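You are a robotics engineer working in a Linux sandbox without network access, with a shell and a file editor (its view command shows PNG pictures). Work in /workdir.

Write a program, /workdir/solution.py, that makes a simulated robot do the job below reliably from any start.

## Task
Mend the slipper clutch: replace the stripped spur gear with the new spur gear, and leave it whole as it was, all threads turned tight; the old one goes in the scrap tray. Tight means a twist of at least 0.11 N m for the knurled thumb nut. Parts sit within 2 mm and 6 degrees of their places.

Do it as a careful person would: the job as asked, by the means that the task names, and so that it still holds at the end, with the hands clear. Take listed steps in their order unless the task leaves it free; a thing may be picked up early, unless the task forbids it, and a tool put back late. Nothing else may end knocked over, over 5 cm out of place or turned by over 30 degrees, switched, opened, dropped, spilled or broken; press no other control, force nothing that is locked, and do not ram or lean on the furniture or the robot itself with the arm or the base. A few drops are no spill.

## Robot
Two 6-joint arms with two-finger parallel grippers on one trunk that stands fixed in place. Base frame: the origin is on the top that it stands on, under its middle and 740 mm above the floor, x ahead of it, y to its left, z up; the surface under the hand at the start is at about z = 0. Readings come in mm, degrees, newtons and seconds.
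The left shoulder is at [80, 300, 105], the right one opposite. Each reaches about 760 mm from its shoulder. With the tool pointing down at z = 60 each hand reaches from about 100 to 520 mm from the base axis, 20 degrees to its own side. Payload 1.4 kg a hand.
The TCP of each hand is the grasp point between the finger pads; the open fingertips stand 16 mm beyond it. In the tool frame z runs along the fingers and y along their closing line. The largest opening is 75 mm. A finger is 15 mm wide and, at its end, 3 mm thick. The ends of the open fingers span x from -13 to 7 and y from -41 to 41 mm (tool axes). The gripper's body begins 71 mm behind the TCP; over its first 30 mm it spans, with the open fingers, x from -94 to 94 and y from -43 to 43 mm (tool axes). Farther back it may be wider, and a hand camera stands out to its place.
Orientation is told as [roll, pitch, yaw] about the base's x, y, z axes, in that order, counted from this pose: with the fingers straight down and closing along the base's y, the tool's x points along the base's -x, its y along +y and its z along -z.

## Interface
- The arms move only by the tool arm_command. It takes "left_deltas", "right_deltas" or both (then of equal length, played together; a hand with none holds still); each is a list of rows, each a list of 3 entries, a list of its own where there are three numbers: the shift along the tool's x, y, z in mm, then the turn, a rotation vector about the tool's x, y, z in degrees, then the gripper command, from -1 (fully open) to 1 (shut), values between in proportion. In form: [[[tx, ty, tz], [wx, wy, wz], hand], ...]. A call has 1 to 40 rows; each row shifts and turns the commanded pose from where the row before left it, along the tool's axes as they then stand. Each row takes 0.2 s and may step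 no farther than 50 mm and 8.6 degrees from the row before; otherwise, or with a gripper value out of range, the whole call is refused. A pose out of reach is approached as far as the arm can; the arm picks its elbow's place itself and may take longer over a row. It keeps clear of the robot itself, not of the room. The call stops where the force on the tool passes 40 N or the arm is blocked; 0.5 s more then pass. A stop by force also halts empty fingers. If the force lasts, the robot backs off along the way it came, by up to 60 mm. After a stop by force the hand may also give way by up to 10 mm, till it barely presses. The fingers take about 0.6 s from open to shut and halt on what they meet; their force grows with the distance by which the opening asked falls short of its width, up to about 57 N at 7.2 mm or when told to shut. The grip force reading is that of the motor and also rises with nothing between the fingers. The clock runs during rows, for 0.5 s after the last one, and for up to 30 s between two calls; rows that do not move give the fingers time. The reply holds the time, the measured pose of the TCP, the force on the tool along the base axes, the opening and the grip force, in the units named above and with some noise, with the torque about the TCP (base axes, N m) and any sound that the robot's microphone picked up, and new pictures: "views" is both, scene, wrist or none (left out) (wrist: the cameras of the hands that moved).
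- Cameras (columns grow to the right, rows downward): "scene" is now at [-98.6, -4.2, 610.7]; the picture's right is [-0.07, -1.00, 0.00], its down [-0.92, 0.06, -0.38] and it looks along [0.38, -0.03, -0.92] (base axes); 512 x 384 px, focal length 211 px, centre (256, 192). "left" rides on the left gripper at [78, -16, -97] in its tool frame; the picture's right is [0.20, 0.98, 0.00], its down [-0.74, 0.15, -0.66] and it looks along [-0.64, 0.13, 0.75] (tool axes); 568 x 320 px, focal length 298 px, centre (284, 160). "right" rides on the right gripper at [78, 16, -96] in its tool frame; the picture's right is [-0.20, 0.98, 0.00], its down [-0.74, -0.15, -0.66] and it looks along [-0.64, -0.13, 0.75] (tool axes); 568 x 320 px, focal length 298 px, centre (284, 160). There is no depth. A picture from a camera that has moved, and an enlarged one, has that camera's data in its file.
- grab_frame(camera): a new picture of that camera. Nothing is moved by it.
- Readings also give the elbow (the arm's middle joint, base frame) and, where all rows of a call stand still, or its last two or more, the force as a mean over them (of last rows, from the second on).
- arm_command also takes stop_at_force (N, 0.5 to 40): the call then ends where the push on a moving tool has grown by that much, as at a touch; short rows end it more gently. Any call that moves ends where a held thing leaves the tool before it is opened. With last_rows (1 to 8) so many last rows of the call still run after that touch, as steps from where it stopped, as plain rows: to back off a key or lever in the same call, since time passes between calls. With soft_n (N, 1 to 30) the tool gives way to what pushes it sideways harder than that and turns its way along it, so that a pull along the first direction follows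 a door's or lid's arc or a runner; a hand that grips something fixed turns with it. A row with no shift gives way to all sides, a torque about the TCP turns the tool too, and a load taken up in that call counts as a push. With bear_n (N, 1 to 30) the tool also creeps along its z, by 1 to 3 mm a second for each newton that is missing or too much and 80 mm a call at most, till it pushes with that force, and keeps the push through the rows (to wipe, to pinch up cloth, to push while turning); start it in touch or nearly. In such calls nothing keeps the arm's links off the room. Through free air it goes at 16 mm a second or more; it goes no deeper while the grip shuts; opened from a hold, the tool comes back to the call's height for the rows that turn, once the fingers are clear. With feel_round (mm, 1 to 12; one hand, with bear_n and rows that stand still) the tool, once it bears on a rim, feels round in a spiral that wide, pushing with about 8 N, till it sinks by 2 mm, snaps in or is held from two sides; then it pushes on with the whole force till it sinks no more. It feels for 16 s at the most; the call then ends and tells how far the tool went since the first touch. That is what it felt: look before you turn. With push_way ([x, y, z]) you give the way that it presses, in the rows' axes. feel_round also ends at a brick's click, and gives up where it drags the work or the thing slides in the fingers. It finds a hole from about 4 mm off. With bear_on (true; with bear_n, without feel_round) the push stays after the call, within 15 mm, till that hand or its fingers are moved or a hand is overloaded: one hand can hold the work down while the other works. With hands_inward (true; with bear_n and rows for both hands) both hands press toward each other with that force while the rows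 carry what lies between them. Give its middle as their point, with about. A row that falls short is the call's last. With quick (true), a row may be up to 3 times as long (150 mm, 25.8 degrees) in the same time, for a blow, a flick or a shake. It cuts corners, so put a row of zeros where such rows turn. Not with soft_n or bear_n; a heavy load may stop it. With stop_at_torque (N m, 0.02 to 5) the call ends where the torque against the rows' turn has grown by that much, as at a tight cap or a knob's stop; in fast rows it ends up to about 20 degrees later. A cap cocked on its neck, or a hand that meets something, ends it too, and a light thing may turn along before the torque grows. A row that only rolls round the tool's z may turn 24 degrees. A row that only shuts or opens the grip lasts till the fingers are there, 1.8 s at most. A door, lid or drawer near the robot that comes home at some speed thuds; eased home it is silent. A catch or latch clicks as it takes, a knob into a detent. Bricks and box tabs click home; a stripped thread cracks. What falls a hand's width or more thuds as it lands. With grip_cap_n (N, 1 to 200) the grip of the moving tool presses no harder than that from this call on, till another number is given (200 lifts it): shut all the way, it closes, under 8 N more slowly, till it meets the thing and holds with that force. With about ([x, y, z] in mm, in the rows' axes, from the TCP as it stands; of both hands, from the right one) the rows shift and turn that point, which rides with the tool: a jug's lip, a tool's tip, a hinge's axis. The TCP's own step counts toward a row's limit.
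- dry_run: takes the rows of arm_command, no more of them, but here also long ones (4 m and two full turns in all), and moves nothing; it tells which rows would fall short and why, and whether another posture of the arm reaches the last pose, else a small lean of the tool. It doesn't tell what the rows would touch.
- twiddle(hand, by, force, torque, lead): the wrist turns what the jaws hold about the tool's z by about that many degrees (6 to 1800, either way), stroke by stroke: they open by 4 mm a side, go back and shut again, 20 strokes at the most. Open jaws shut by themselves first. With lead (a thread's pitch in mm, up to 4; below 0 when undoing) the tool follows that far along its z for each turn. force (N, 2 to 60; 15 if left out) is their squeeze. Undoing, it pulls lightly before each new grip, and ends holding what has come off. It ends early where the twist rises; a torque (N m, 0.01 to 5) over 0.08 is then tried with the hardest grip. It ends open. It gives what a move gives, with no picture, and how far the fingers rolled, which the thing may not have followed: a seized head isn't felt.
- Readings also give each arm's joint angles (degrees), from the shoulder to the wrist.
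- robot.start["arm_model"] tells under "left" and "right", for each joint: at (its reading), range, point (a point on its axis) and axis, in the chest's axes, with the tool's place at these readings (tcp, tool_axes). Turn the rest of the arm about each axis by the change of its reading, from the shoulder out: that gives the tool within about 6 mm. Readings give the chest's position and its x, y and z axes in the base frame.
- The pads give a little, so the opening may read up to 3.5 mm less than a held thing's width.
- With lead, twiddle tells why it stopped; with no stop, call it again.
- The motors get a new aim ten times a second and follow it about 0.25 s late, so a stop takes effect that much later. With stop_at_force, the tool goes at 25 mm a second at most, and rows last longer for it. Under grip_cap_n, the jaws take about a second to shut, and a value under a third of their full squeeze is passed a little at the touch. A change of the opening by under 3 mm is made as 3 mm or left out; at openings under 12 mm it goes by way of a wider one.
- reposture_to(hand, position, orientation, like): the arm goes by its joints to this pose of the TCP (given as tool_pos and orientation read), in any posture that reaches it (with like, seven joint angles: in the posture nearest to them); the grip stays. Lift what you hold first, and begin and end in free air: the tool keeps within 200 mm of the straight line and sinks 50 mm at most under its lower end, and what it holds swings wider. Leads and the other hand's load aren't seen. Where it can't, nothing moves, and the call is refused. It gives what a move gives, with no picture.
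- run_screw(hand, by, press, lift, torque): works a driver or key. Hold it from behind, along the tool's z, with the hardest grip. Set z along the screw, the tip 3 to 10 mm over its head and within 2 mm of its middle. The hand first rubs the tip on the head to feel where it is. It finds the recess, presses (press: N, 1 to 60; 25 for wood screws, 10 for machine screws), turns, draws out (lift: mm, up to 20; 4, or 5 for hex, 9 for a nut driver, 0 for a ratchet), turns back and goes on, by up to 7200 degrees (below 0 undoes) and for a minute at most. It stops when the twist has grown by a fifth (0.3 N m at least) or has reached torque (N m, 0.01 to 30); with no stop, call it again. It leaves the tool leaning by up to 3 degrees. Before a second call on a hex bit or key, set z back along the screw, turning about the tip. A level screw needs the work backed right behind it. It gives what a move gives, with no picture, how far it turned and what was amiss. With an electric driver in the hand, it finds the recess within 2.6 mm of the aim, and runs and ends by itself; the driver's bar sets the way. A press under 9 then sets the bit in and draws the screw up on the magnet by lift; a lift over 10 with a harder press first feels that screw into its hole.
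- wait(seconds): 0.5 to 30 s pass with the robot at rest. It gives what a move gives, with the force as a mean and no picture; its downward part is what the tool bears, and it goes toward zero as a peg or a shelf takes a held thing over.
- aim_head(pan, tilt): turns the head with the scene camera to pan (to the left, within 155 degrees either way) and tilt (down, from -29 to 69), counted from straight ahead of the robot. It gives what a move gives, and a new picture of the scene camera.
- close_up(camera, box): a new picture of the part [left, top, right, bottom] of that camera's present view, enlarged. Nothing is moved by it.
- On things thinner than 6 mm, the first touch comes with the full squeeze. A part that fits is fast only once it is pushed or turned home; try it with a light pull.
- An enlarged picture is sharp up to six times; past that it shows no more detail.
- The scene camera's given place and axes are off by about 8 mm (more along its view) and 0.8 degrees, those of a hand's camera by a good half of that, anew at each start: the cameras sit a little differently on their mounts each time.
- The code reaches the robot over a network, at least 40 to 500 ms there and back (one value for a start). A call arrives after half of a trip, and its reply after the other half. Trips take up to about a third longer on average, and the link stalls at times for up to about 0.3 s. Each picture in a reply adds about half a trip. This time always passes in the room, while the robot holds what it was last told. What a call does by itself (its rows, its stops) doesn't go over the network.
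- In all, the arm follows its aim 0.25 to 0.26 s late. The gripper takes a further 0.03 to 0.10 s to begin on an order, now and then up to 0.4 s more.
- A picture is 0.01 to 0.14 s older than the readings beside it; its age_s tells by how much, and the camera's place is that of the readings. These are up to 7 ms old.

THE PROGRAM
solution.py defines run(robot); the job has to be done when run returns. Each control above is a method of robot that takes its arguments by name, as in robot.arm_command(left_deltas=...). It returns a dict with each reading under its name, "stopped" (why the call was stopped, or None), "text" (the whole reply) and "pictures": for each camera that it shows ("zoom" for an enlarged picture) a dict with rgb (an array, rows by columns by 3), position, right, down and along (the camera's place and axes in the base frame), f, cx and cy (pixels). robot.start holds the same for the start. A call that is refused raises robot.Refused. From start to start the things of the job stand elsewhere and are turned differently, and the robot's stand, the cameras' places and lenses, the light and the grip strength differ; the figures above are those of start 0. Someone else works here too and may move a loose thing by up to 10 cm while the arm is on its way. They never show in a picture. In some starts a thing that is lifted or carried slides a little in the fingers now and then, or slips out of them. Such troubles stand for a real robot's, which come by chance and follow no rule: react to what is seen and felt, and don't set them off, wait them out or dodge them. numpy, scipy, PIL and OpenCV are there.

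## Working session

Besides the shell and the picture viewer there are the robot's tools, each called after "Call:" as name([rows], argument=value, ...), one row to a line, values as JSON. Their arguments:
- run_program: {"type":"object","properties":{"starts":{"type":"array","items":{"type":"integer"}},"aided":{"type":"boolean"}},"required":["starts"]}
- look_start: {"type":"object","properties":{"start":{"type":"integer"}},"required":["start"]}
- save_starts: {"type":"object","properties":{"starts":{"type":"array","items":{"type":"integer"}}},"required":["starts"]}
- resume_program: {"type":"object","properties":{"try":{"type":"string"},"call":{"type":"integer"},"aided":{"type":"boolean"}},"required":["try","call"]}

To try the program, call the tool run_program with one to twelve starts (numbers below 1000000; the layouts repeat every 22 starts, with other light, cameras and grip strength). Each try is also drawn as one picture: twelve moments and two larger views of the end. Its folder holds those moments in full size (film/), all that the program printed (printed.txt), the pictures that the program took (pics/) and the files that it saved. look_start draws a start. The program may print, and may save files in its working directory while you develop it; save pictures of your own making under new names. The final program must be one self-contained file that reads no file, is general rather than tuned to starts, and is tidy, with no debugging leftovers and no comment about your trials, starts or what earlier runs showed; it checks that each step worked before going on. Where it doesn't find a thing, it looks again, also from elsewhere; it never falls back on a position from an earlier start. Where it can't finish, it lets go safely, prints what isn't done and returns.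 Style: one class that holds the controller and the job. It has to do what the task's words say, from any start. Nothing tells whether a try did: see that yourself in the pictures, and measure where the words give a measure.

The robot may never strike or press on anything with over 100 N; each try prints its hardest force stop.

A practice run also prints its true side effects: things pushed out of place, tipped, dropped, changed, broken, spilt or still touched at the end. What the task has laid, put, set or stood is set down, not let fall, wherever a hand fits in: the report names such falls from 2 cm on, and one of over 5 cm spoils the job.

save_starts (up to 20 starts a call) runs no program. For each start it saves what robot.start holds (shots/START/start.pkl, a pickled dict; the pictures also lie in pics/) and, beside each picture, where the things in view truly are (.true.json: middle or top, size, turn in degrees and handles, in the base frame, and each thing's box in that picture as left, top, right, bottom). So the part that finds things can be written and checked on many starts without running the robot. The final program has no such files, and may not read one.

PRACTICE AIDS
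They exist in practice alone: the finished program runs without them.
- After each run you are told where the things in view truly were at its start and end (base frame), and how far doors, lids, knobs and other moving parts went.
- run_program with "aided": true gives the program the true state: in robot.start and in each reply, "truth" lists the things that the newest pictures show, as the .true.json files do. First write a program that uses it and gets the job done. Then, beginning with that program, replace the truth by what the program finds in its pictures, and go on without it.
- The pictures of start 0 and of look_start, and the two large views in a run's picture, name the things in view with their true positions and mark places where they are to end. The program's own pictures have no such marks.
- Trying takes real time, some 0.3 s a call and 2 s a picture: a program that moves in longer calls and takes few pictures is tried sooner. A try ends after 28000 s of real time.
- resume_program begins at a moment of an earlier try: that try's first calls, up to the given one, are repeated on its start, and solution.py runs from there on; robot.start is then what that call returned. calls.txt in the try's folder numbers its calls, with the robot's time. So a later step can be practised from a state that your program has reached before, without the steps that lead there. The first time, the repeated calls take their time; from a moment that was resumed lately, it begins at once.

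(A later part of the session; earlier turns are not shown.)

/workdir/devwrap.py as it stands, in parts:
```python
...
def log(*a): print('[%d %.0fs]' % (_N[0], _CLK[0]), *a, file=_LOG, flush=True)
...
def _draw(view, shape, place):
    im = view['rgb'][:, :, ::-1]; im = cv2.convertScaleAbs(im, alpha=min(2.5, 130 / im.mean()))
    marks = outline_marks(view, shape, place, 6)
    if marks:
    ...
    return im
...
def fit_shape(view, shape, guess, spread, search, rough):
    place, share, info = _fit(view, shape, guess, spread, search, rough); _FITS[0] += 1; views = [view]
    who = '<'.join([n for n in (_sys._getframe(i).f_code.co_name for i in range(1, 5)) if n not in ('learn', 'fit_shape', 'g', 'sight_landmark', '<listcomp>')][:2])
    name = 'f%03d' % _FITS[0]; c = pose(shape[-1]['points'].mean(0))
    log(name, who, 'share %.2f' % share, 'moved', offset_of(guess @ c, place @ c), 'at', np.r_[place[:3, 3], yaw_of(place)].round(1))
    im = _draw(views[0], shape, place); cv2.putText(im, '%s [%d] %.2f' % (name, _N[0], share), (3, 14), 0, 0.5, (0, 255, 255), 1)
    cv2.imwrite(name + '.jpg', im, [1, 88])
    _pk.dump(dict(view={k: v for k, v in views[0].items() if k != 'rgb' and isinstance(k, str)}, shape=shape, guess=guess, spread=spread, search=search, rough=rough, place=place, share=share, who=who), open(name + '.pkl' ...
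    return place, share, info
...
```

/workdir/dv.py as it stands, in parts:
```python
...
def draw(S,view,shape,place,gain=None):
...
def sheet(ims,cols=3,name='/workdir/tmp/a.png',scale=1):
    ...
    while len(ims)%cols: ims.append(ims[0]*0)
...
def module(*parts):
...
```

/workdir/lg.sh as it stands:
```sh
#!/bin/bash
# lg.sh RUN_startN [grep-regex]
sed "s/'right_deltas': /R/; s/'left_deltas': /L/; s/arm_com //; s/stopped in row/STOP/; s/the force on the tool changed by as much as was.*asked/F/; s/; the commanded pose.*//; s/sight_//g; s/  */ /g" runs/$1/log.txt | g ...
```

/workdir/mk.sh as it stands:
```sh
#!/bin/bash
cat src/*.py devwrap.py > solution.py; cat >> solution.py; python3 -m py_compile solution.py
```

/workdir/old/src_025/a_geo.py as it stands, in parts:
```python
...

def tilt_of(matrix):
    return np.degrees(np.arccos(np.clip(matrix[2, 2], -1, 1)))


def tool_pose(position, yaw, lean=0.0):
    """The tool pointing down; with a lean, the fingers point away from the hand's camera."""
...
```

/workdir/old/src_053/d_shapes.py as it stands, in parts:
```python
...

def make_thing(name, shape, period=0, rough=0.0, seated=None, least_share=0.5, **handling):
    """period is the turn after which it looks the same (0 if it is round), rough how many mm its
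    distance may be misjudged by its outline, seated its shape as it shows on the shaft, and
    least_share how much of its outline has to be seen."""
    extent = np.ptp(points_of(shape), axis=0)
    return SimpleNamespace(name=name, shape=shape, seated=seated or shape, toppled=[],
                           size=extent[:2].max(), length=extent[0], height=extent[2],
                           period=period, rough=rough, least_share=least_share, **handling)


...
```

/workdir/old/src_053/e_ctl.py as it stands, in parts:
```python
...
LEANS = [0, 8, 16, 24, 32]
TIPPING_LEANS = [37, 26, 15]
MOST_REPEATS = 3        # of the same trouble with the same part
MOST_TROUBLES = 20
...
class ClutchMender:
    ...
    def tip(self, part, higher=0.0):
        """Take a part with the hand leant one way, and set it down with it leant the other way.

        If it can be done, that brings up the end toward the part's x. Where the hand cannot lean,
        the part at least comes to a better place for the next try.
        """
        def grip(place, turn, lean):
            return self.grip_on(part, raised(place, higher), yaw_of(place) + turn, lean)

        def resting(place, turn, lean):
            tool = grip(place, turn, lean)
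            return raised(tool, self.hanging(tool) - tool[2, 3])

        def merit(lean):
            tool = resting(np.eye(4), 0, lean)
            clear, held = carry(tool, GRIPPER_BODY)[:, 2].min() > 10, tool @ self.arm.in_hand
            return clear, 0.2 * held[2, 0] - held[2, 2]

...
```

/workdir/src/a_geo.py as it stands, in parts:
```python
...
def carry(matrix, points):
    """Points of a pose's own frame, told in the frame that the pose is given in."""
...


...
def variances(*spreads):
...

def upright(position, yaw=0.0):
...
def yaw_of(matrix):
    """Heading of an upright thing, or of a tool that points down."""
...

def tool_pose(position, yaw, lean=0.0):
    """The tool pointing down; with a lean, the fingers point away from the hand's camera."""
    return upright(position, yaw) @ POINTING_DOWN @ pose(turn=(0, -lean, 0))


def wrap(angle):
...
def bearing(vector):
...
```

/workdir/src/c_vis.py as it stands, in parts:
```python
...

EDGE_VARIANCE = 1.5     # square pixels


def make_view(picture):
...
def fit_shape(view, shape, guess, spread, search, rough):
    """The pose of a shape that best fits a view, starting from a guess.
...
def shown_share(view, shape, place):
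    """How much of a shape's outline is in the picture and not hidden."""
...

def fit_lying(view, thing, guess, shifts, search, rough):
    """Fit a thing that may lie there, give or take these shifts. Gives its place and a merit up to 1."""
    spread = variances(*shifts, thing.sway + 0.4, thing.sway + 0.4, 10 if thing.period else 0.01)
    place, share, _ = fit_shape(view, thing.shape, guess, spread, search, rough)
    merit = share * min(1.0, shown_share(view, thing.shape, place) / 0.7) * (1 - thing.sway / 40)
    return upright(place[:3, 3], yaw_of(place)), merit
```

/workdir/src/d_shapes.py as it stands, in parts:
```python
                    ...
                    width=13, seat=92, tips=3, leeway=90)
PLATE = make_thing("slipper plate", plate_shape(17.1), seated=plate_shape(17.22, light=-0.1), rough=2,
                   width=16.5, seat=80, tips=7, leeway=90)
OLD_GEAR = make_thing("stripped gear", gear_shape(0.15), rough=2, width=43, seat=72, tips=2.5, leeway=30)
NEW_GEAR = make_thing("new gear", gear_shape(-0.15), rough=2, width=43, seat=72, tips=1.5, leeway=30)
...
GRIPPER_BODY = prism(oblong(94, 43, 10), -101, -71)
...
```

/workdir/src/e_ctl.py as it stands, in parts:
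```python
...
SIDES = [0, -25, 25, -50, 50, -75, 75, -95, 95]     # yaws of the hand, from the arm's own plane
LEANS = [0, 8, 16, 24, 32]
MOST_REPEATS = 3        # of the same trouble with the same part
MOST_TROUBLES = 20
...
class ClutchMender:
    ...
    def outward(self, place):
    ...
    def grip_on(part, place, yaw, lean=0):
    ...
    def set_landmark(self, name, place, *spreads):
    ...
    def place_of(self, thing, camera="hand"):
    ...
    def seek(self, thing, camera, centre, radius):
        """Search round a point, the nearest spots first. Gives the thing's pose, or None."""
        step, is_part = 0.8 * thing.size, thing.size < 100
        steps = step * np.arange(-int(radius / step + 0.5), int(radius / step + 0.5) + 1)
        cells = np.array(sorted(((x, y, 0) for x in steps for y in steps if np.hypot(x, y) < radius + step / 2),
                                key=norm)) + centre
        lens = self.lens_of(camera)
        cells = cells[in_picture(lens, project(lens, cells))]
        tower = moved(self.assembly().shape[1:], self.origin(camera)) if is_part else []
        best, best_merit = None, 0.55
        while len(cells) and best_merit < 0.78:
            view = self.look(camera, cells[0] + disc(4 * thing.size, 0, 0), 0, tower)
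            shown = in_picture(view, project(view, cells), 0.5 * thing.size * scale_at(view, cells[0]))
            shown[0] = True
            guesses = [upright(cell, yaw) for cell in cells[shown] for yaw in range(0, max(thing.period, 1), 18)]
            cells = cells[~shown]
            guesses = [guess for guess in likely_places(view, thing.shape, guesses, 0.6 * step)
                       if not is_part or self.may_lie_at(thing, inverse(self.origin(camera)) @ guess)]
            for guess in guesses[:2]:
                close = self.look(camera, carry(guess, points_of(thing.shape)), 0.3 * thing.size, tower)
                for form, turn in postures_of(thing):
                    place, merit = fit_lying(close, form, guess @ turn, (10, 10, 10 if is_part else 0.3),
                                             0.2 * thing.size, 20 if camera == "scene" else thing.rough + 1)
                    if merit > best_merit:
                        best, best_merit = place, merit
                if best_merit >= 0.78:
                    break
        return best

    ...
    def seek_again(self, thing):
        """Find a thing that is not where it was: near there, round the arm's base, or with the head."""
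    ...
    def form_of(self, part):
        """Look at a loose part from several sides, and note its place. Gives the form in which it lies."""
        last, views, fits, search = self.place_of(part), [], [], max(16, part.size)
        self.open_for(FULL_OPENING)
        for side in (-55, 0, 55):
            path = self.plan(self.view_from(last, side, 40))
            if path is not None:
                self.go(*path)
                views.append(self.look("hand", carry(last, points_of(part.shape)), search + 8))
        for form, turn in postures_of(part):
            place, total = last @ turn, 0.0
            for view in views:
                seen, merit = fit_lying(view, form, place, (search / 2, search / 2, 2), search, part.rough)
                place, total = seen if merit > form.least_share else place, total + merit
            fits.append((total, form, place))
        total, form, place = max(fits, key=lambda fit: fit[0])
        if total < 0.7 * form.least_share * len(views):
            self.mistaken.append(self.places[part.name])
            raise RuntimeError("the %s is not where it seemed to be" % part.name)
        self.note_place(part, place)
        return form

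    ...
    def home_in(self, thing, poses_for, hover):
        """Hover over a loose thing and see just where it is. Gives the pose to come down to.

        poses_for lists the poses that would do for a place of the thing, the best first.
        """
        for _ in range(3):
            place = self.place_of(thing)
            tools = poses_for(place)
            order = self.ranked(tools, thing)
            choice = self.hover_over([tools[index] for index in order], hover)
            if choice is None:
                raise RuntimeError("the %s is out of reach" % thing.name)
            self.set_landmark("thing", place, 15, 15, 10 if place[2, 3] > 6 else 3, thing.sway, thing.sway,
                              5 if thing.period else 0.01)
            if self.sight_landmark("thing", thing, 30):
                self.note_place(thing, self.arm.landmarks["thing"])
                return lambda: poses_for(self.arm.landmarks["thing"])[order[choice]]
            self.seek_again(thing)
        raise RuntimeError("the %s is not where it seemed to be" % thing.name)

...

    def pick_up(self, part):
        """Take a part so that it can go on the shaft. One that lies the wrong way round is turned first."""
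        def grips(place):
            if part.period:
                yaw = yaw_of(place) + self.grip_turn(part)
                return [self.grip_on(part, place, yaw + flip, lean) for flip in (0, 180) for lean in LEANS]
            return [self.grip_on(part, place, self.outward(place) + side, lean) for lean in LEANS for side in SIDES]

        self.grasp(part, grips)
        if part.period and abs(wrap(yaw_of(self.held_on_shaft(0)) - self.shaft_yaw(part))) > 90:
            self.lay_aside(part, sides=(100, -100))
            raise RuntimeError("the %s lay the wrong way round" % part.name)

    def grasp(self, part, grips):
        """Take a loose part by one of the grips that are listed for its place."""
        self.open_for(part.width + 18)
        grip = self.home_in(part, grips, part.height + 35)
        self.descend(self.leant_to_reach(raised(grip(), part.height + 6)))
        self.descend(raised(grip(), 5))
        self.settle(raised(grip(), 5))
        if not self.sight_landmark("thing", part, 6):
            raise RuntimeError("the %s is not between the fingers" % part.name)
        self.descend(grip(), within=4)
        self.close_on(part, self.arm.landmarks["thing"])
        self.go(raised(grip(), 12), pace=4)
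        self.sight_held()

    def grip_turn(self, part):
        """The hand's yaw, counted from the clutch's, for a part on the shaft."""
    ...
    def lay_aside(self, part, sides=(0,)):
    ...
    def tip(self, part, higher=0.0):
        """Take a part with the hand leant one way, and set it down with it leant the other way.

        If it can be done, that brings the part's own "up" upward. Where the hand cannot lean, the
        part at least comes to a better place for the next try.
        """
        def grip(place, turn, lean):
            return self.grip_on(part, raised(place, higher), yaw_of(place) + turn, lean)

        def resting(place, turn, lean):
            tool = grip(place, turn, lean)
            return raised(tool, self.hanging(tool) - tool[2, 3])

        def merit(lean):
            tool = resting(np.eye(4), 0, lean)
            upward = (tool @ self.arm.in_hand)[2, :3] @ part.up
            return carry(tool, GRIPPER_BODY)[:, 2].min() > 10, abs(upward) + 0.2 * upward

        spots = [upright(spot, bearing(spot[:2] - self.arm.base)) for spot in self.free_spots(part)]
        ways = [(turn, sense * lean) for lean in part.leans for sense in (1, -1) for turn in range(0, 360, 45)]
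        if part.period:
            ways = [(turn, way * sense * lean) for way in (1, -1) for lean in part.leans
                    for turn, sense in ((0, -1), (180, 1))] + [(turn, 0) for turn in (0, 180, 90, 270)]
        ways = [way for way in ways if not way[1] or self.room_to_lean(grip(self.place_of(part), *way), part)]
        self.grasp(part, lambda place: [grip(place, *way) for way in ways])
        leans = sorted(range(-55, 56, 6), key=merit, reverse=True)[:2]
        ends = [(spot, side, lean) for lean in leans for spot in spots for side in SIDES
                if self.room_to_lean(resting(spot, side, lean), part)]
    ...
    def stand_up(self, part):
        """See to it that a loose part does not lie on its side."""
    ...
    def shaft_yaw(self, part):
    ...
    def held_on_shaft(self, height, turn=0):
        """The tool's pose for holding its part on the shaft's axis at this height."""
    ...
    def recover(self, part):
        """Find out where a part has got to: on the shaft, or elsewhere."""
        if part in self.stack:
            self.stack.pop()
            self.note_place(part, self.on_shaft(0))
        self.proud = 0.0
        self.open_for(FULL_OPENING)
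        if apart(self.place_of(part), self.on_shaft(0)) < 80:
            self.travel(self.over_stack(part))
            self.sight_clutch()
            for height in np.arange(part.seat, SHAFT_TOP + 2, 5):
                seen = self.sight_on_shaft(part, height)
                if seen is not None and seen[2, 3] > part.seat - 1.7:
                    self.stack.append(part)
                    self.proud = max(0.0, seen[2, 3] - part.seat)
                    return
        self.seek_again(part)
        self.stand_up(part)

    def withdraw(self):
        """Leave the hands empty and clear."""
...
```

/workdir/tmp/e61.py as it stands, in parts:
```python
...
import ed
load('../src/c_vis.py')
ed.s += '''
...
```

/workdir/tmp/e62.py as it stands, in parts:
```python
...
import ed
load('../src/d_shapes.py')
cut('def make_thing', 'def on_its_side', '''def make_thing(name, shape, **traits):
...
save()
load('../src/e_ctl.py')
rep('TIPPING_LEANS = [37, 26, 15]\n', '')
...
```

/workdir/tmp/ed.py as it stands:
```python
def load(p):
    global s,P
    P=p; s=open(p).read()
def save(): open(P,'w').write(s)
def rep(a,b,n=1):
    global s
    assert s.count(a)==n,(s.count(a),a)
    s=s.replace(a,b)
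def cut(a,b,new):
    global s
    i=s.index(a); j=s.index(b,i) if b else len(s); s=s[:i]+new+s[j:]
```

```bash
cd /workdir; cp old/src_053/d_shapes.py src/d_shapes.py; cd tmp; cat > e63.py <<'E'
from ed import *
import ed
load('../src/a_geo.py')
rep('''def tool_pose(''', '''def tilt_of(matrix):
    return np.degrees(np.arccos(min(matrix[2, 2], 1.0)))


def tool_pose(''')
save()
load('../src/c_vis.py')
cut('def fit_lying', None, '''def fit_lying(view, thing, guess, spreads, search, rough):
    """Fit a thing that may lie there, give or take three shifts and a tilt. Gives its pose and a merit up to 1."""
    spread = variances(*spreads, spreads[3], 10 if thing.period else 0.01)
    place, share, _ = fit_shape(view, thing.shape, guess, spread, search, rough)
    if tilt_of(place) < min(ASKEW, 3 * ASKEW / spreads[3]) or spreads[3] < 1:
        place = upright(place[:3, 3], yaw_of(place))
    return place, share * min(1.0, shown_share(view, thing.shape, place) / 0.7)
''')
rep('''    if tilt_of(place) < min(ASKEW, 3 * ASKEW / spreads[3]) or spreads[3] < 1:''', '''    if tilt_of(place) < ASKEW or spreads[3] < 1:''')
rep('''EDGE_VARIANCE = 1.5     # square pixels
''', '''EDGE_VARIANCE = 1.5     # square pixels
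ASKEW = 5.0             # the least tilt that is told from lying flat
''')
save()
load('../src/d_shapes.py')
rep('''seated=None, least_share=0.5, **handling):''', '''seated=None, least_share=0.5, sway=0.5, **handling):''')
rep('''seated its shape as it shows on the shaft, and
    least_share how much of its outline has to be seen."""''', '''seated its shape as it shows on the shaft,
    least_share how much of its outline has to be seen, and sway how far it may lie tilted."""''')
rep('period=period, rough=rough, least_share=least_share, **handling)', 'period=period, rough=rough, least_share=least_share, sway=sway, **handling)')
rep('''light=-0.1), rough=2,
''', '''light=-0.1), rough=2, sway=6,
''')
rep('rough=2, width=43', 'rough=2, sway=6, width=43', 2)
save()
load('../src/e_ctl.py')
rep('MOST_REPEATS =', 'TIPPING_LEANS = [37, 26, 15]\nMOST_REPEATS =')
rep('part.leans', 'TIPPING_LEANS', 2)
rep('''        If it can be done, that brings the part's own "up" upward. Where the hand cannot lean, the
        part at least comes to a better place for the next try.''', '''        If it can be done, that brings up the end toward the part's x. Where the hand cannot lean,
        the part at least comes to a better place for the next try.''')
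rep('''            upward = (tool @ self.arm.in_hand)[2, :3] @ part.up
            return carry(tool, GRIPPER_BODY)[:, 2].min() > 10, abs(upward) + 0.2 * upward''', '''            clear, held = carry(tool, GRIPPER_BODY)[:, 2].min() > 10, tool @ self.arm.in_hand
            return clear, 0.2 * held[2, 0] - held[2, 2]''')
rep('''        best, best_merit = None, 0.55
''', '''        spreads = (10, 10, 10 if is_part else 0.3, thing.sway if camera == "hand" else 0.5)
        best, best_merit = None, 0.55
''')
rep('''guess @ turn, (10, 10, 10 if is_part else 0.3),
                                             0.2 * thing.size, 20 if''', '''guess @ turn, spreads, 0.2 * thing.size,
                                             20 if''')
rep('(search / 2, search / 2, 2), search', '(search / 2, search / 2, 2, part.sway), search')
rep('''            self.set_landmark("thing", place, 15, 15, 10 if place[2, 3] > 6 else 3, thing.sway, thing.sway,
''', '''            sway = 0.1 + tilt_of(place) / 6
            self.set_landmark("thing", place, 15, 15, 10 if place[2, 3] > 6 else 3, sway, sway,
''')
cut('    def pick_up(self, part):', '    def grasp(', '''    def pick_up(self, part):
        """Take a part so that it can go on the shaft. One that lies badly for that is first laid anew."""
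        def grips(place):
            if part.period:
                yaw = yaw_of(place) + self.grip_turn(part)
                return [self.grip_on(part, place, yaw + flip, lean) for flip in (0, 180) for lean in LEANS]
            yaws = bearing(place[:2, 2]) + np.array([0, 180]) if askew else self.outward(place) + np.array(SIDES)
            return [self.grip_on(part, place, yaw, lean) for lean in LEANS for yaw in yaws]

        askew = tilt_of(self.place_of(part)) > ASKEW
        self.grasp(part, grips)
        if askew or part.period and abs(wrap(yaw_of(self.held_on_shaft(0)) - self.shaft_yaw(part))) > 90:
            self.lay_aside(part, sides=(100, -100))
            raise RuntimeError("the %s lay badly, and has been laid anew" % part.name)

''')
rep('''        self.seek_again(part)
        self.stand_up(part)
''', '''        self.seek_again(part)
        if part.toppled:
            self.stand_up(part)
''')
save()
load('../devwrap.py')
rep("    im = _draw(views[0], shape, place)", "    if share < 0.45 and 'fit_lying' in who: return place, share, info\n    im = _draw(views[0], shape, place)")
rep("('learn', 'fit_shape',", "('learn', 'fit_shape',")
save()
E
python3 e63.py; cd ..; diff old/src_053/e_ctl.py src/e_ctl.py | grep -c '^[<>]'; awk 'length>120' src/*.py; python3 -m pyflakes <(cat src/*.py) 2>&1 | head
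cat > tmp/tl.py <<'E'
import glob,re,sys,collections,pickle,numpy as np
sys.path.insert(0,'/workdir'); import dv
S=dv.module(); TH={t.name:t for t in S.PARTS}
for d in sorted(glob.glob('runs/05[234]*_start*')+glob.glob('runs/041*_start*')):
    try: L=open(d+'/log.txt').read().split('\n')
    except: continue
    part=None; seen=set()
    for l in L:
        m=re.search(r'>>> (seek) (.*)',l)
        if m: part=m.group(2)
        m=re.match(r'\[(\d+) .*\] (f\d+) (seek<seek_again|seek<scrap|fit_lying<seek) share ([\d.]+)',l)
        if m and part in('new gear','stripped gear','slipper plate') and float(m.group(4))>0.25 and m.group(1) not in seen:
            seen.add(m.group(1))
            D,v=dv.load(S,d+'/'+m.group(2)+'.pkl'); t=TH[part]
            if v['rgb'].shape[1]==512: continue
            p,me=S.fit_lying(v,t,S.upright(D['guess'][:3,3]),(10,10,10,t.sway),D['search'],D['rough'])
            q,_,_=S.fit_shape(v,t.shape,S.upright(D['guess'][:3,3]),S.variances(10,10,10,6,6,.01),D['search'],D['rough'])
            print(d[5:],m.group(2),part,m.group(3)[5:],m.group(4),'-> %.2f tilt %.1f'%(me,S.tilt_of(q)),p[:3,3].round(0),D['place'][:3,3].round(0))
E
python3 tmp/tl.py
```

```text
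97
python3.13: No module named pyflakes
041_start100 f049 stripped gear scrap 0.81 -> 0.84 tilt 0.5 [ 478. -376.    4.] [ 478. -376.    5.]
041_start101 f048 stripped gear scrap 0.79 -> 0.81 tilt 0.9 [ 465. -366.    3.] [ 465. -365.    3.]
041_start104 f061 stripped gear scrap 0.80 -> 0.79 tilt 0.4 [  19. -152.    5.] [  20. -152.    5.]
041_start104 f075 slipper plate seek_again 0.98 -> 0.98 tilt 0.7 [112. 135.  -1.] [112. 134.  -1.]
041_start105 f048 stripped gear scrap 0.78 -> 0.87 tilt 0.8 [ 496. -324.    1.] [ 496. -324.    2.]
041_start106 f059 stripped gear scrap 0.70 -> 0.70 tilt 0.6 [  15. -148.    7.] [  15. -148.    7.]
041_start107 f048 stripped gear scrap 0.84 -> 0.84 tilt 0.4 [ 451. -339.    5.] [ 451. -339.    5.]
041_start108 f048 stripped gear scrap 0.71 -> 0.73 tilt 0.5 [ 477. -348.    6.] [ 477. -348.    6.]
041_start89 f048 stripped gear scrap 0.84 -> 0.88 tilt 0.2 [ 455. -302.    6.] [ 455. -302.    6.]
041_start92 f061 stripped gear scrap 0.85 -> 0.86 tilt 0.6 [ 430. -271.    3.] [ 429. -271.    3.]
041_start93 f059 stripped gear scrap 0.76 -> 0.81 tilt 1.6 [   2. -148.    5.] [   3. -148.    6.]
041_start96 f048 stripped gear scrap 0.85 -> 0.86 tilt 0.7 [ 499. -350.    4.] [ 499. -350.    4.]
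041_start99 f057 stripped gear scrap 0.88 -> 0.88 tilt 0.4 [   9. -148.    7.] [   9. -149.    7.]
052_start2200 f059 stripped gear scrap 0.76 -> 0.76 tilt 1.2 [   9. -149.    6.] [   9. -149.    6.]
052_start2201 f048 stripped gear scrap 0.79 -> 0.82 tilt 0.7 [ 455. -318.    6.] [ 454. -318.    7.]
052_start2202 f052 stripped gear scrap 0.88 -> 0.89 tilt 0.1 [ 454. -395.    4.] [ 454. -395.    4.]
052_start2203 f049 stripped gear scrap 0.75 -> 0.75 tilt 0.8 [ 494. -348.    3.] [ 494. -348.    3.]
052_start2204 f066 stripped gear scrap 0.80 -> 0.79 tilt 0.5 [ 429. -282.    2.] [ 429. -282.    2.]
052_start2205 f059 stripped gear scrap 0.66 -> 0.78 tilt 1.1 [  10. -152.    6.] [  11. -152.    6.]
052_start2206 f047 stripped gear scrap 0.82 -> 0.83 tilt 0.4 [ 429. -342.    5.] [ 429. -342.    5.]
052_start2206 f059 slipper plate seek_again 0.77 -> 0.73 tilt 0.7 [ 197. -432.   -4.] [ 197. -432.   -3.]
052_start2206 f060 slipper plate seek_again 0.41 -> 0.40 tilt 5.9 [ 323. -338.   -6.] [ 329. -338.  -14.]
052_start2207 f048 stripped gear scrap 0.75 -> 0.75 tilt 1.0 [ 498. -341.    4.] [ 498. -341.    4.]
052_start2208 f048 stripped gear scrap 0.72 -> 0.77 tilt 0.8 [ 499. -345.    4.] [ 499. -345.    4.]
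052_start2209 f050 stripped gear scrap 0.82 -> 0.90 tilt 0.5 [ 515. -340.    3.] [ 515. -340.    4.]
052_start2211 f056 stripped gear scrap 0.77 -> 0.81 tilt 0.2 [  17. -146.    6.] [  17. -146.    6.]
053_start2214 f501 slipper plate seek_again 0.90 -> 0.90 tilt 0.7 [ 274. -378.   -0.] [ 274. -378.   -1.]
053_start2214 f512 stripped gear seek_again 0.81 -> 0.78 tilt 0.3 [ 282. -244.   -1.] [ 282. -244.   -1.]
053_start2214 f523 stripped gear scrap 0.84 -> 0.80 tilt 1.0 [ 498. -351.    2.] [ 498. -351.    3.]
053_start2214 f528 new gear seek_again 1.00 -> 1.00 tilt 0.6 [ 221. -131.    1.] [ 221. -131.    1.]
053_start2215 f231 slipper plate seek_again 0.42 -> 0.40 tilt 5.7 [ 325. -302.   -5.] [ 330. -302.  -11.]
053_start2221 f225 slipper plate seek_again 0.91 -> 0.96 tilt 0.8 [152.  86.  -4.] [151.  86.  -3.]
053_start2221 f245 stripped gear seek_again 0.86 -> 0.84 tilt 1.7 [  32. -127.    8.] [  32. -126.    6.]
053_start2221 f250 stripped gear seek_again 0.92 -> 0.86 tilt 1.7 [  32. -127.    8.] [  32. -126.    6.]
053_start2221 f253 stripped gear seek_again 0.89 -> 0.83 tilt 1.8 [  36. -124.    8.] [  36. -123.    6.]
053_start2221 f266 stripped gear scrap 0.60 -> 0.68 tilt 2.3 [  10. -141.    5.] [  10. -143.    7.]
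053_start2226 f019 new gear seek_again 0.45 -> 0.98 tilt 21.4 [108. 205.   4.] [106. 206.  -4.]
054_start2226 f019 new gear ying<seek 0.99 -> 0.98 tilt 22.6 [109. 204.   5.] [110. 200.  -0.]
```

```bash
cd /workdir; W=120 ./lg.sh 053_start2221 | awk -F'[][ ]' '$2>=554 && $2<=600' | grep -E 'share|L[0-9]+\} \[[0-9]' | head -14; ls runs/053_start2221/pics | tail -400 | head -5; ls runs/053_start2221/pics | grep -E '^5[56]' | grep png | tr '\n' ' '
```

```text
[554 759s] {L4} [180.1, 197.9, 155.8] [-0.6, -2.0, -25.5] F [0.3, -0.2, -0.4] T [-0.04, 0.0, 0.0] w 14.0 0.0 
[555 761s] {L4} [180.1, 197.9, 155.8] [-0.6, -2.0, -25.5] F [-0.1, 1.1, -0.4] T [0.0, 0.0, -0.02] w 74.9 0.0 
[557 762s] {L4} [179.5, 197.2, 155.6] [-0.4, -2.4, -37.9] F [-0.5, 0.9, -0.8] T [-0.02, -0.01, -0.02] w 74.9 0.1 
[559 762s] f271 seek<seek_again share 0.25 moved [-4.3 0.78 5.38 -0. 0.02 -0. ] at [186.1 223.2 5.4 -0. ]
[561 762s] f272 seek<seek_again share 0.24 moved [-2.06 -0.23 6.63 0.01 0.02 -0. ] at [185.6 223.3 6.6 -0. ]
[566 767s] {L11} [109.3, 185.3, 157.9] [-7.6, -2.2, 11.9] F [-0.7, -0.6, 1.7] T [0.02, -0.01, 0.03] w 74.9 0.0 
[568 767s] f273 seek<seek_again share 0.19 moved [-3.93 0.92 2.03 -0.01 0.02 -0. ] at [188. 224.1 2. -0. ]
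[573 774s] {L26} [179.4, 268.6, 156.3] [7.4, -3.2, -88.4] F [0.0, -0.1, 1.3] T [-0.05, 0.01, 0.0] w 74.9 0.1 
[575 774s] f274 seek<seek_again share 0.22 moved [-3.8 4.76 8.9 -0.03 0.05 -0. ] at [185.7 227.1 8.9 -0. ]
[580 779s] {L15} [71.5, 142.3, 156.0] [-0.3, -2.4, -83.2] F [0.6, 1.3, -1.0] T [0.01, 0.03, 0.0] w 74.9 0.1 
[582 779s] f275 seek<seek_again share 0.00 moved [0. 0. 0. 0. 0. 0.] at [173.1 -24.4 0. -0. ]
[587 784s] {L16} [217.8, 313.3, 156.7] [-0.3, -2.3, 6.8] F [-0.9, -0.6, -1.8] T [-0.01, 0.01, 0.03] w 74.9 0.0 
[600 798s] {L28} [162.2, 422.0, 156.7] [-0.4, -2.3, 52.1] F [-1.0, -1.1, -1.5] T [0.03, 0.03, -0.01] w 74.9 0.0 
675_zoom.json
675_zoom.png
676_zoom.json
676_zoom.png
677_zoom.json
557_zoom.png 559_zoom.png 560_zoom.png 568_zoom.png 569_zoom.png 
```

```bash
cd /workdir; cat > tmp/tl2.py <<'E'
import sys,numpy as np
sys.path.insert(0,'/workdir'); import dv
S=dv.module(); t=S.NEW_GEAR; ims=[]
for n in (271,272,273,274):
    D,v=dv.load(S,'runs/053_start2221/f%d.pkl'%n)
    p,me=S.fit_lying(v,t,D['guess'],(10,10,10,t.sway),D['search'],D['rough']); print(n,me,S.tilt_of(p),p[:3,3].round(1)); ims.append(dv.draw(S,v,t.shape,p))
dv.sheet(ims,2)
E
python3 tmp/tl2.py
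```

```text
271 1.0 23.363814281586368 [185.2 223.2   5.1]
272 0.983739837398374 23.37205316081699 [185.1 223.3   5.3]
273 0.8113207547169812 21.62202083500008 [186.8 223.4   5. ]
274 0.9553571428571429 23.47664731001513 [185.8 224.    4.2]
```

View /workdir/tmp/a.png

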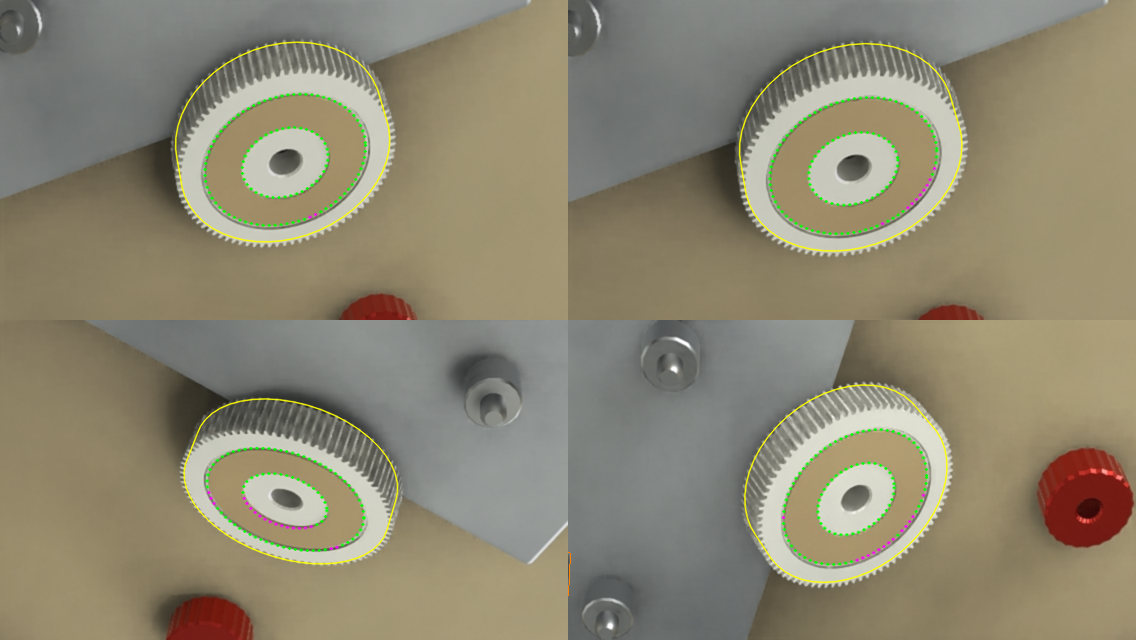

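```bash
cd /workdir; sed -i "s/^LIMIT = .*/LIMIT = 190; CHANCE = {'gear cover': 0, 'thumb nut': 0.5}/" drop.py; ./mk.sh < drop.py; mkdir -p old/src_057; cp src/*.py old/src_057/
```

```text
(no output)
```

Call:
run_program(starts=[2300,2301,2302,2303,2304,2305,2306,2307,2308,2309,2310,2311], aided=true)

```text
start 2300: the program ran to its end; ended at 832 s after 600 calls; force stops 1, the hardest at 40 N; side effects: sl nut is still touched; picture: runs/057_start2300/film.png
truly, at the start (base frame, mm): new spur gear middle [56.0, -126.0, 24.0], turned -35.0 degrees; gear cover middle [320.0, -207.0, 92.0], turned -45.0 degrees; scrap tray top [467.0, -382.0, 4.0], turned -45.0 degrees; scrap tray middle [467.0, -382.0, 13.0], turned -45.0 degrees; leaflet middle [592.0, -110.0, 133.0], turned -52.0 degrees; peg block middle [98.0, -156.0, 13.0], turned -35.0 degrees
truly, at the end (base frame, mm): new spur gear middle [314.0, -201.0, 76.0], turned 3.0 degrees; slipper plate middle [315.0, -202.0, 86.0], turned -45.0 degrees; slipper spring middle [314.0, -202.0, 99.0], turned -4.0 degrees; knurled thumb nut middle [315.0, -202.0, 115.0], turned 157.0 degrees; gear cover middle [200.0, -74.0, 29.0], turned 53.0 degrees; stripped spur gear middle [495.0, -380.0, 8.0], turned -39.0 degrees; scrap tray top [498.0, -388.0, 4.0], turned -45.0 degrees; peg block middle [98.0, -156.0, 13.0], turned -35.0 degrees; leaflet middle [592.0, -110.0, 133.0], turned -52.0 degrees; scrap tray middle [498.0, -388.0, 13.0], turned -45.0 degrees
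spring:43 plate:33 gear:135 gear:65 threaded:None calls 600

start 2301: the program ran to its end; ended at 589 s after 480 calls; force stops 0; side effects: none; picture: runs/057_start2301/film.png
truly, at the start (base frame, mm): new spur gear middle [186.0, 41.0, 24.0], turned -76.0 degrees; gear cover middle [320.0, -207.0, 92.0], turned -45.0 degrees; scrap tray top [467.0, -382.0, 4.0], turned -45.0 degrees; scrap tray middle [467.0, -382.0, 13.0], turned -45.0 degrees; leaflet middle [564.0, -51.0, 133.0], turned -39.0 degrees; peg block middle [198.0, -10.0, 13.0], turned -76.0 degrees
truly, at the end (base frame, mm): new spur gear middle [186.0, 41.0, 24.0], turned -76.0 degrees; slipper plate middle [97.0, -255.0, 6.0], turned -173.0 degrees; slipper spring middle [222.0, -451.0, 7.0], turned -98.0 degrees; knurled thumb nut middle [137.0, -100.0, 5.0], turned -12.0 degrees; gear cover middle [325.0, -381.0, 29.0], turned -19.0 degrees; stripped spur gear middle [315.0, -202.0, 76.0], turned -45.0 degrees; scrap tray top [467.0, -382.0, 4.0], turned -45.0 degrees; scrap tray middle [467.0, -382.0, 13.0], turned -45.0 degrees; peg block middle [198.0, -10.0, 13.0], turned -76.0 degrees; notebook middle [-21.0, 580.0, 7.0], turned -53.0 degrees
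nut:54 spring:43 LOST calls 480

start 2302: the program ran to its end; ended at 453 s after 375 calls; force stops 0; side effects: none; picture: runs/057_start2302/film.png
truly, at the start (base frame, mm): new spur gear middle [177.0, 37.0, 24.0], turned -38.0 degrees; gear cover middle [355.0, -171.0, 92.0], turned -45.0 degrees; scrap tray top [502.0, -346.0, 4.0], turned -45.0 degrees; scrap tray middle [502.0, -346.0, 13.0], turned -45.0 degrees; peg block middle [218.0, 5.0, 13.0], turned -38.0 degrees; leaflet middle [590.0, -23.0, 133.0], turned -26.0 degrees
truly, at the end (base frame, mm): new spur gear middle [177.0, 37.0, 24.0], turned -38.0 degrees; slipper plate middle [350.0, -166.0, 86.0], turned -45.0 degrees; slipper spring middle [193.0, -214.0, 6.0], turned 51.0 degrees; knurled thumb nut middle [192.0, -177.0, 5.0], turned -87.0 degrees; gear cover middle [187.0, -269.0, 29.0], turned 3.0 degrees; stripped spur gear middle [350.0, -166.0, 76.0], turned -45.0 degrees; scrap tray top [502.0, -346.0, 4.0], turned -45.0 degrees; peg block middle [218.0, 5.0, 13.0], turned -38.0 degrees; leaflet middle [590.0, -23.0, 133.0], turned -26.0 degrees; scrap tray middle [502.0, -346.0, 13.0], turned -45.0 degrees
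 LOST calls 375

start 2303: the program ran to its end; ended at 951 s after 654 calls; force stops 0; side effects: sl worn was dropped, not set down; picture: runs/057_start2303/film.png
truly, at the start (base frame, mm): new spur gear middle [177.0, 50.0, 24.0], turned -23.0 degrees; gear cover middle [355.0, -171.0, 92.0], turned -45.0 degrees; scrap tray top [502.0, -346.0, 4.0], turned -45.0 degrees; scrap tray middle [502.0, -346.0, 13.0], turned -45.0 degrees; peg block middle [224.0, 30.0, 13.0], turned -23.0 degrees; leaflet middle [534.0, 62.0, 133.0], turned -52.0 degrees
truly, at the end (base frame, mm): new spur gear middle [177.0, 50.0, 24.0], turned -23.0 degrees; slipper plate middle [165.0, -115.0, 6.0], turned -8.0 degrees; slipper spring middle [224.0, -69.0, 7.0], turned -15.0 degrees; knurled thumb nut middle [190.0, -187.0, 5.0], turned -90.0 degrees; gear cover middle [297.0, -315.0, 29.0], turned -5.0 degrees; stripped spur gear middle [354.0, -323.0, 4.0], turned -90.0 degrees; scrap tray top [502.0, -346.0, 4.0], turned -45.0 degrees; peg block middle [224.0, 30.0, 13.0], turned -23.0 degrees; leaflet middle [534.0, 62.0, 133.0], turned -52.0 degrees
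spring:39 plate:31 LOST calls 654

start 2304: the program ran to its end; ended at 846 s after 755 calls; force stops 0; side effects: none; picture: runs/057_start2304/film.png
truly, at the start (base frame, mm): new spur gear middle [413.0, 194.0, 24.0], turned -119.0 degrees; gear cover middle [182.0, -2.0, 92.0], turned -135.0 degrees; scrap tray top [7.0, -148.0, 4.0], turned -135.0 degrees; peg block middle [387.0, 148.0, 13.0], turned -119.0 degrees; leaflet middle [443.0, -119.0, 133.0], turned -123.0 degrees; scrap tray middle [7.0, -148.0, 13.0], turned -135.0 degrees; duct tape middle [99.0, -587.0, 24.0], turned -135.0 degrees
truly, at the end (base frame, mm): new spur gear middle [187.0, 4.0, 76.0], turned -133.0 degrees; slipper spring middle [163.0, 20.0, 12.0], turned -111.0 degrees; knurled thumb nut middle [256.0, 271.0, 5.0], turned -142.0 degrees; gear cover middle [267.0, 159.0, 29.0], turned -29.0 degrees; stripped spur gear middle [13.0, -149.0, 8.0], turned 11.0 degrees; scrap tray top [7.0, -148.0, 4.0], turned -135.0 degrees; scrap tray middle [7.0, -148.0, 13.0], turned -135.0 degrees; peg block middle [387.0, 148.0, 13.0], turned -119.0 degrees; leaflet middle [443.0, -119.0, 133.0], turned -123.0 degrees; duct tape middle [99.0, -587.0, 24.0], turned -135.0 degrees
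spring:95 plate:45 gear:89 gear:35 calls 755

start 2305: the program ran to its end; ended at 760 s after 475 calls; force stops 0; side effects: none; picture: runs/057_start2305/film.png
truly, at the start (base frame, mm): new spur gear middle [100.0, -146.0, 24.0], turned -59.0 degrees; gear cover middle [355.0, -171.0, 92.0], turned -45.0 degrees; scrap tray top [502.0, -346.0, 4.0], turned -45.0 degrees; scrap tray middle [502.0, -346.0, 13.0], turned -45.0 degrees; leaflet middle [514.0, -2.0, 133.0], turned -35.0 degrees; peg block middle [127.0, -190.0, 13.0], turned -59.0 degrees
truly, at the end (base frame, mm): new spur gear middle [100.0, -146.0, 24.0], turned -59.0 degrees; slipper plate middle [286.0, -362.0, 6.0], turned -86.0 degrees; knurled thumb nut middle [216.0, -79.0, 5.0], turned 155.0 degrees; gear cover middle [293.0, -314.0, 29.0], turned -5.0 degrees; stripped spur gear middle [350.0, -166.0, 76.0], turned -45.0 degrees; scrap tray top [502.0, -346.0, 4.0], turned -45.0 degrees; peg block middle [127.0, -190.0, 13.0], turned -59.0 degrees; leaflet middle [514.0, -2.0, 133.0], turned -35.0 degrees; scrap tray middle [502.0, -346.0, 13.0], turned -45.0 degrees
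nut:65 spring:108 plate:FAIL111 calls 475

start 2306: the program ran to its end; ended at 713 s after 742 calls; force stops 0; side effects: sl plate is still touched; picture: runs/057_start2306/film.png
truly, at the start (base frame, mm): new spur gear middle [318.0, 243.0, 24.0], turned -155.0 degrees; gear cover middle [182.0, -2.0, 92.0], turned -135.0 degrees; scrap tray top [7.0, -148.0, 4.0], turned -135.0 degrees; peg block middle [271.0, 221.0, 13.0], turned -155.0 degrees; leaflet middle [453.0, -72.0, 133.0], turned -132.0 degrees; duct tape middle [99.0, -587.0, 24.0], turned -135.0 degrees
truly, at the end (base frame, mm): slipper plate middle [164.0, 54.0, 24.0], turned -135.0 degrees; gear cover middle [320.0, 108.0, 29.0], turned -37.0 degrees; stripped spur gear middle [187.0, 4.0, 76.0], turned -135.0 degrees; scrap tray top [7.0, -148.0, 4.0], turned -135.0 degrees; peg block middle [271.0, 221.0, 13.0], turned -155.0 degrees; leaflet middle [453.0, -72.0, 133.0], turned -132.0 degrees; scrap tray middle [7.0, -148.0, 13.0], turned -135.0 degrees; duct tape middle [99.0, -587.0, 24.0], turned -135.0 degrees
spring:91 plate:FAIL439 calls 742

start 2307: the program ran to its end; ended at 510 s after 327 calls; force stops 0; side effects: none; picture: runs/057_start2307/film.png
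truly, at the start (base frame, mm): new spur gear middle [136.0, 75.0, 24.0], turned -42.0 degrees; gear cover middle [284.0, -171.0, 92.0], turned -45.0 degrees; scrap tray top [431.0, -346.0, 4.0], turned -45.0 degrees; scrap tray middle [431.0, -346.0, 13.0], turned -45.0 degrees; peg block middle [175.0, 40.0, 13.0], turned -42.0 degrees; leaflet middle [517.0, -6.0, 133.0], turned -54.0 degrees
truly, at the end (base frame, mm): new spur gear middle [136.0, 75.0, 24.0], turned -42.0 degrees; slipper spring middle [73.0, 31.0, 6.0], turned -115.0 degrees; knurled thumb nut middle [133.0, -103.0, 5.0], turned -72.0 degrees; gear cover middle [252.0, -336.0, 29.0], turned -11.0 degrees; peg block middle [175.0, 40.0, 13.0], turned -42.0 degrees; leaflet middle [517.0, -6.0, 133.0], turned -54.0 degrees
spring:FAIL151 calls 327

start 2308: the program ran to its end; ended at 1025 s after 598 calls; force stops 0; side effects: sl nut is still touched; picture: runs/057_start2308/film.png
truly, at the start (base frame, mm): new spur gear middle [147.0, -172.0, 24.0], turned -73.0 degrees; gear cover middle [355.0, -171.0, 92.0], turned -45.0 degrees; scrap tray top [502.0, -346.0, 4.0], turned -45.0 degrees; scrap tray middle [502.0, -346.0, 13.0], turned -45.0 degrees; peg block middle [163.0, -222.0, 13.0], turned -73.0 degrees; leaflet middle [552.0, 54.0, 133.0], turned -40.0 degrees
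truly, at the end (base frame, mm): new spur gear middle [350.0, -166.0, 76.0], turned -33.0 degrees; slipper plate middle [350.0, -166.0, 86.0], turned -73.0 degrees; slipper spring middle [350.0, -166.0, 99.0], turned -162.0 degrees; knurled thumb nut middle [350.0, -166.0, 115.0], turned -15.0 degrees; gear cover middle [309.0, -320.0, 29.0], turned -5.0 degrees; stripped spur gear middle [494.0, -345.0, 8.0], turned -32.0 degrees; scrap tray top [502.0, -346.0, 4.0], turned -45.0 degrees; peg block middle [163.0, -221.0, 13.0], turned -73.0 degrees; scrap tray middle [502.0, -346.0, 13.0], turned -45.0 degrees; leaflet middle [552.0, 54.0, 133.0], turned -40.0 degrees; notebook middle [14.0, 615.0, 7.0], turned -53.0 degrees
spring:97 plate:32 gear:45 gear:82 threaded:None calls 598

start 2309: the program ran to its end; ended at 579 s after 380 calls; force stops 0; side effects: none; picture: runs/057_start2309/film.png
truly, at the start (base frame, mm): new spur gear middle [154.0, 241.0, 24.0], turned -98.0 degrees; gear cover middle [182.0, -2.0, 92.0], turned -135.0 degrees; scrap tray top [7.0, -148.0, 4.0], turned -135.0 degrees; leaflet middle [435.0, -73.0, 133.0], turned -147.0 degrees; peg block middle [147.0, 189.0, 13.0], turned -98.0 degrees; scrap tray middle [7.0, -148.0, 13.0], turned -135.0 degrees; duct tape middle [99.0, -587.0, 24.0], turned -135.0 degrees
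truly, at the end (base frame, mm): new spur gear middle [154.0, 241.0, 24.0], turned -98.0 degrees; slipper plate middle [187.0, 4.0, 86.0], turned -135.0 degrees; slipper spring middle [326.0, 159.0, 7.0], turned -97.0 degrees; gear cover middle [316.0, 120.0, 29.0], turned -36.0 degrees; stripped spur gear middle [187.0, 4.0, 76.0], turned -135.0 degrees; scrap tray top [7.0, -148.0, 4.0], turned -135.0 degrees; peg block middle [147.0, 189.0, 13.0], turned -98.0 degrees; leaflet middle [435.0, -73.0, 133.0], turned -147.0 degrees; scrap tray middle [7.0, -148.0, 13.0], turned -135.0 degrees; duct tape middle [99.0, -587.0, 24.0], turned -135.0 degrees
nut:41 spring:FAIL178 calls 380

start 2310: the program ran to its end; ended at 435 s after 312 calls; force stops 0; side effects: none; picture: runs/057_start2310/film.png
truly, at the start (base frame, mm): new spur gear middle [407.0, 239.0, 24.0], turned -129.0 degrees; gear cover middle [182.0, -2.0, 92.0], turned -135.0 degrees; scrap tray top [7.0, -148.0, 4.0], turned -135.0 degrees; peg block middle [374.0, 199.0, 13.0], turned -129.0 degrees; leaflet middle [465.0, -81.0, 133.0], turned -146.0 degrees; scrap tray middle [7.0, -148.0, 13.0], turned -135.0 degrees; duct tape middle [99.0, -587.0, 24.0], turned -135.0 degrees
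truly, at the end (base frame, mm): new spur gear middle [407.0, 239.0, 24.0], turned -129.0 degrees; slipper plate middle [187.0, 4.0, 86.0], turned -135.0 degrees; knurled thumb nut middle [235.0, 134.0, 5.0], turned -119.0 degrees; gear cover middle [199.0, 177.0, 29.0], turned -45.0 degrees; stripped spur gear middle [187.0, 4.0, 76.0], turned -135.0 degrees; scrap tray top [7.0, -148.0, 4.0], turned -135.0 degrees; peg block middle [374.0, 199.0, 13.0], turned -129.0 degrees; leaflet middle [465.0, -81.0, 133.0], turned -146.0 degrees; scrap tray middle [7.0, -148.0, 13.0], turned -135.0 degrees; duct tape middle [99.0, -587.0, 24.0], turned -135.0 degrees
nut:FAIL163 calls 312

start 2311: the program ran to its end; ended at 611 s after 513 calls; force stops 0; side effects: none; picture: runs/057_start2311/film.png
truly, at the start (base frame, mm): new spur gear middle [60.0, -106.0, 24.0], turned -39.0 degrees; gear cover middle [320.0, -136.0, 92.0], turned -45.0 degrees; scrap tray top [467.0, -311.0, 4.0], turned -45.0 degrees; scrap tray middle [467.0, -311.0, 13.0], turned -45.0 degrees; leaflet middle [509.0, 35.0, 133.0], turned -48.0 degrees; peg block middle [101.0, -139.0, 13.0], turned -39.0 degrees
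truly, at the end (base frame, mm): new spur gear middle [242.0, -171.0, 22.0], turned 57.0 degrees; slipper plate middle [246.0, -277.0, 6.0], turned -71.0 degrees; slipper spring middle [277.0, -356.0, 7.0], turned -95.0 degrees; knurled thumb nut middle [319.0, -293.0, 5.0], turned -145.0 degrees; gear cover middle [194.0, -8.0, 29.0], turned 67.0 degrees; stripped spur gear middle [460.0, -311.0, 8.0], turned -32.0 degrees; scrap tray top [467.0, -311.0, 4.0], turned -45.0 degrees; peg block middle [101.0, -139.0, 13.0], turned -39.0 degrees; scrap tray middle [467.0, -311.0, 13.0], turned -45.0 degrees; leaflet middle [509.0, 35.0, 133.0], turned -48.0 degrees
spring:40 plate:32 gear:38 LOST calls 513
```

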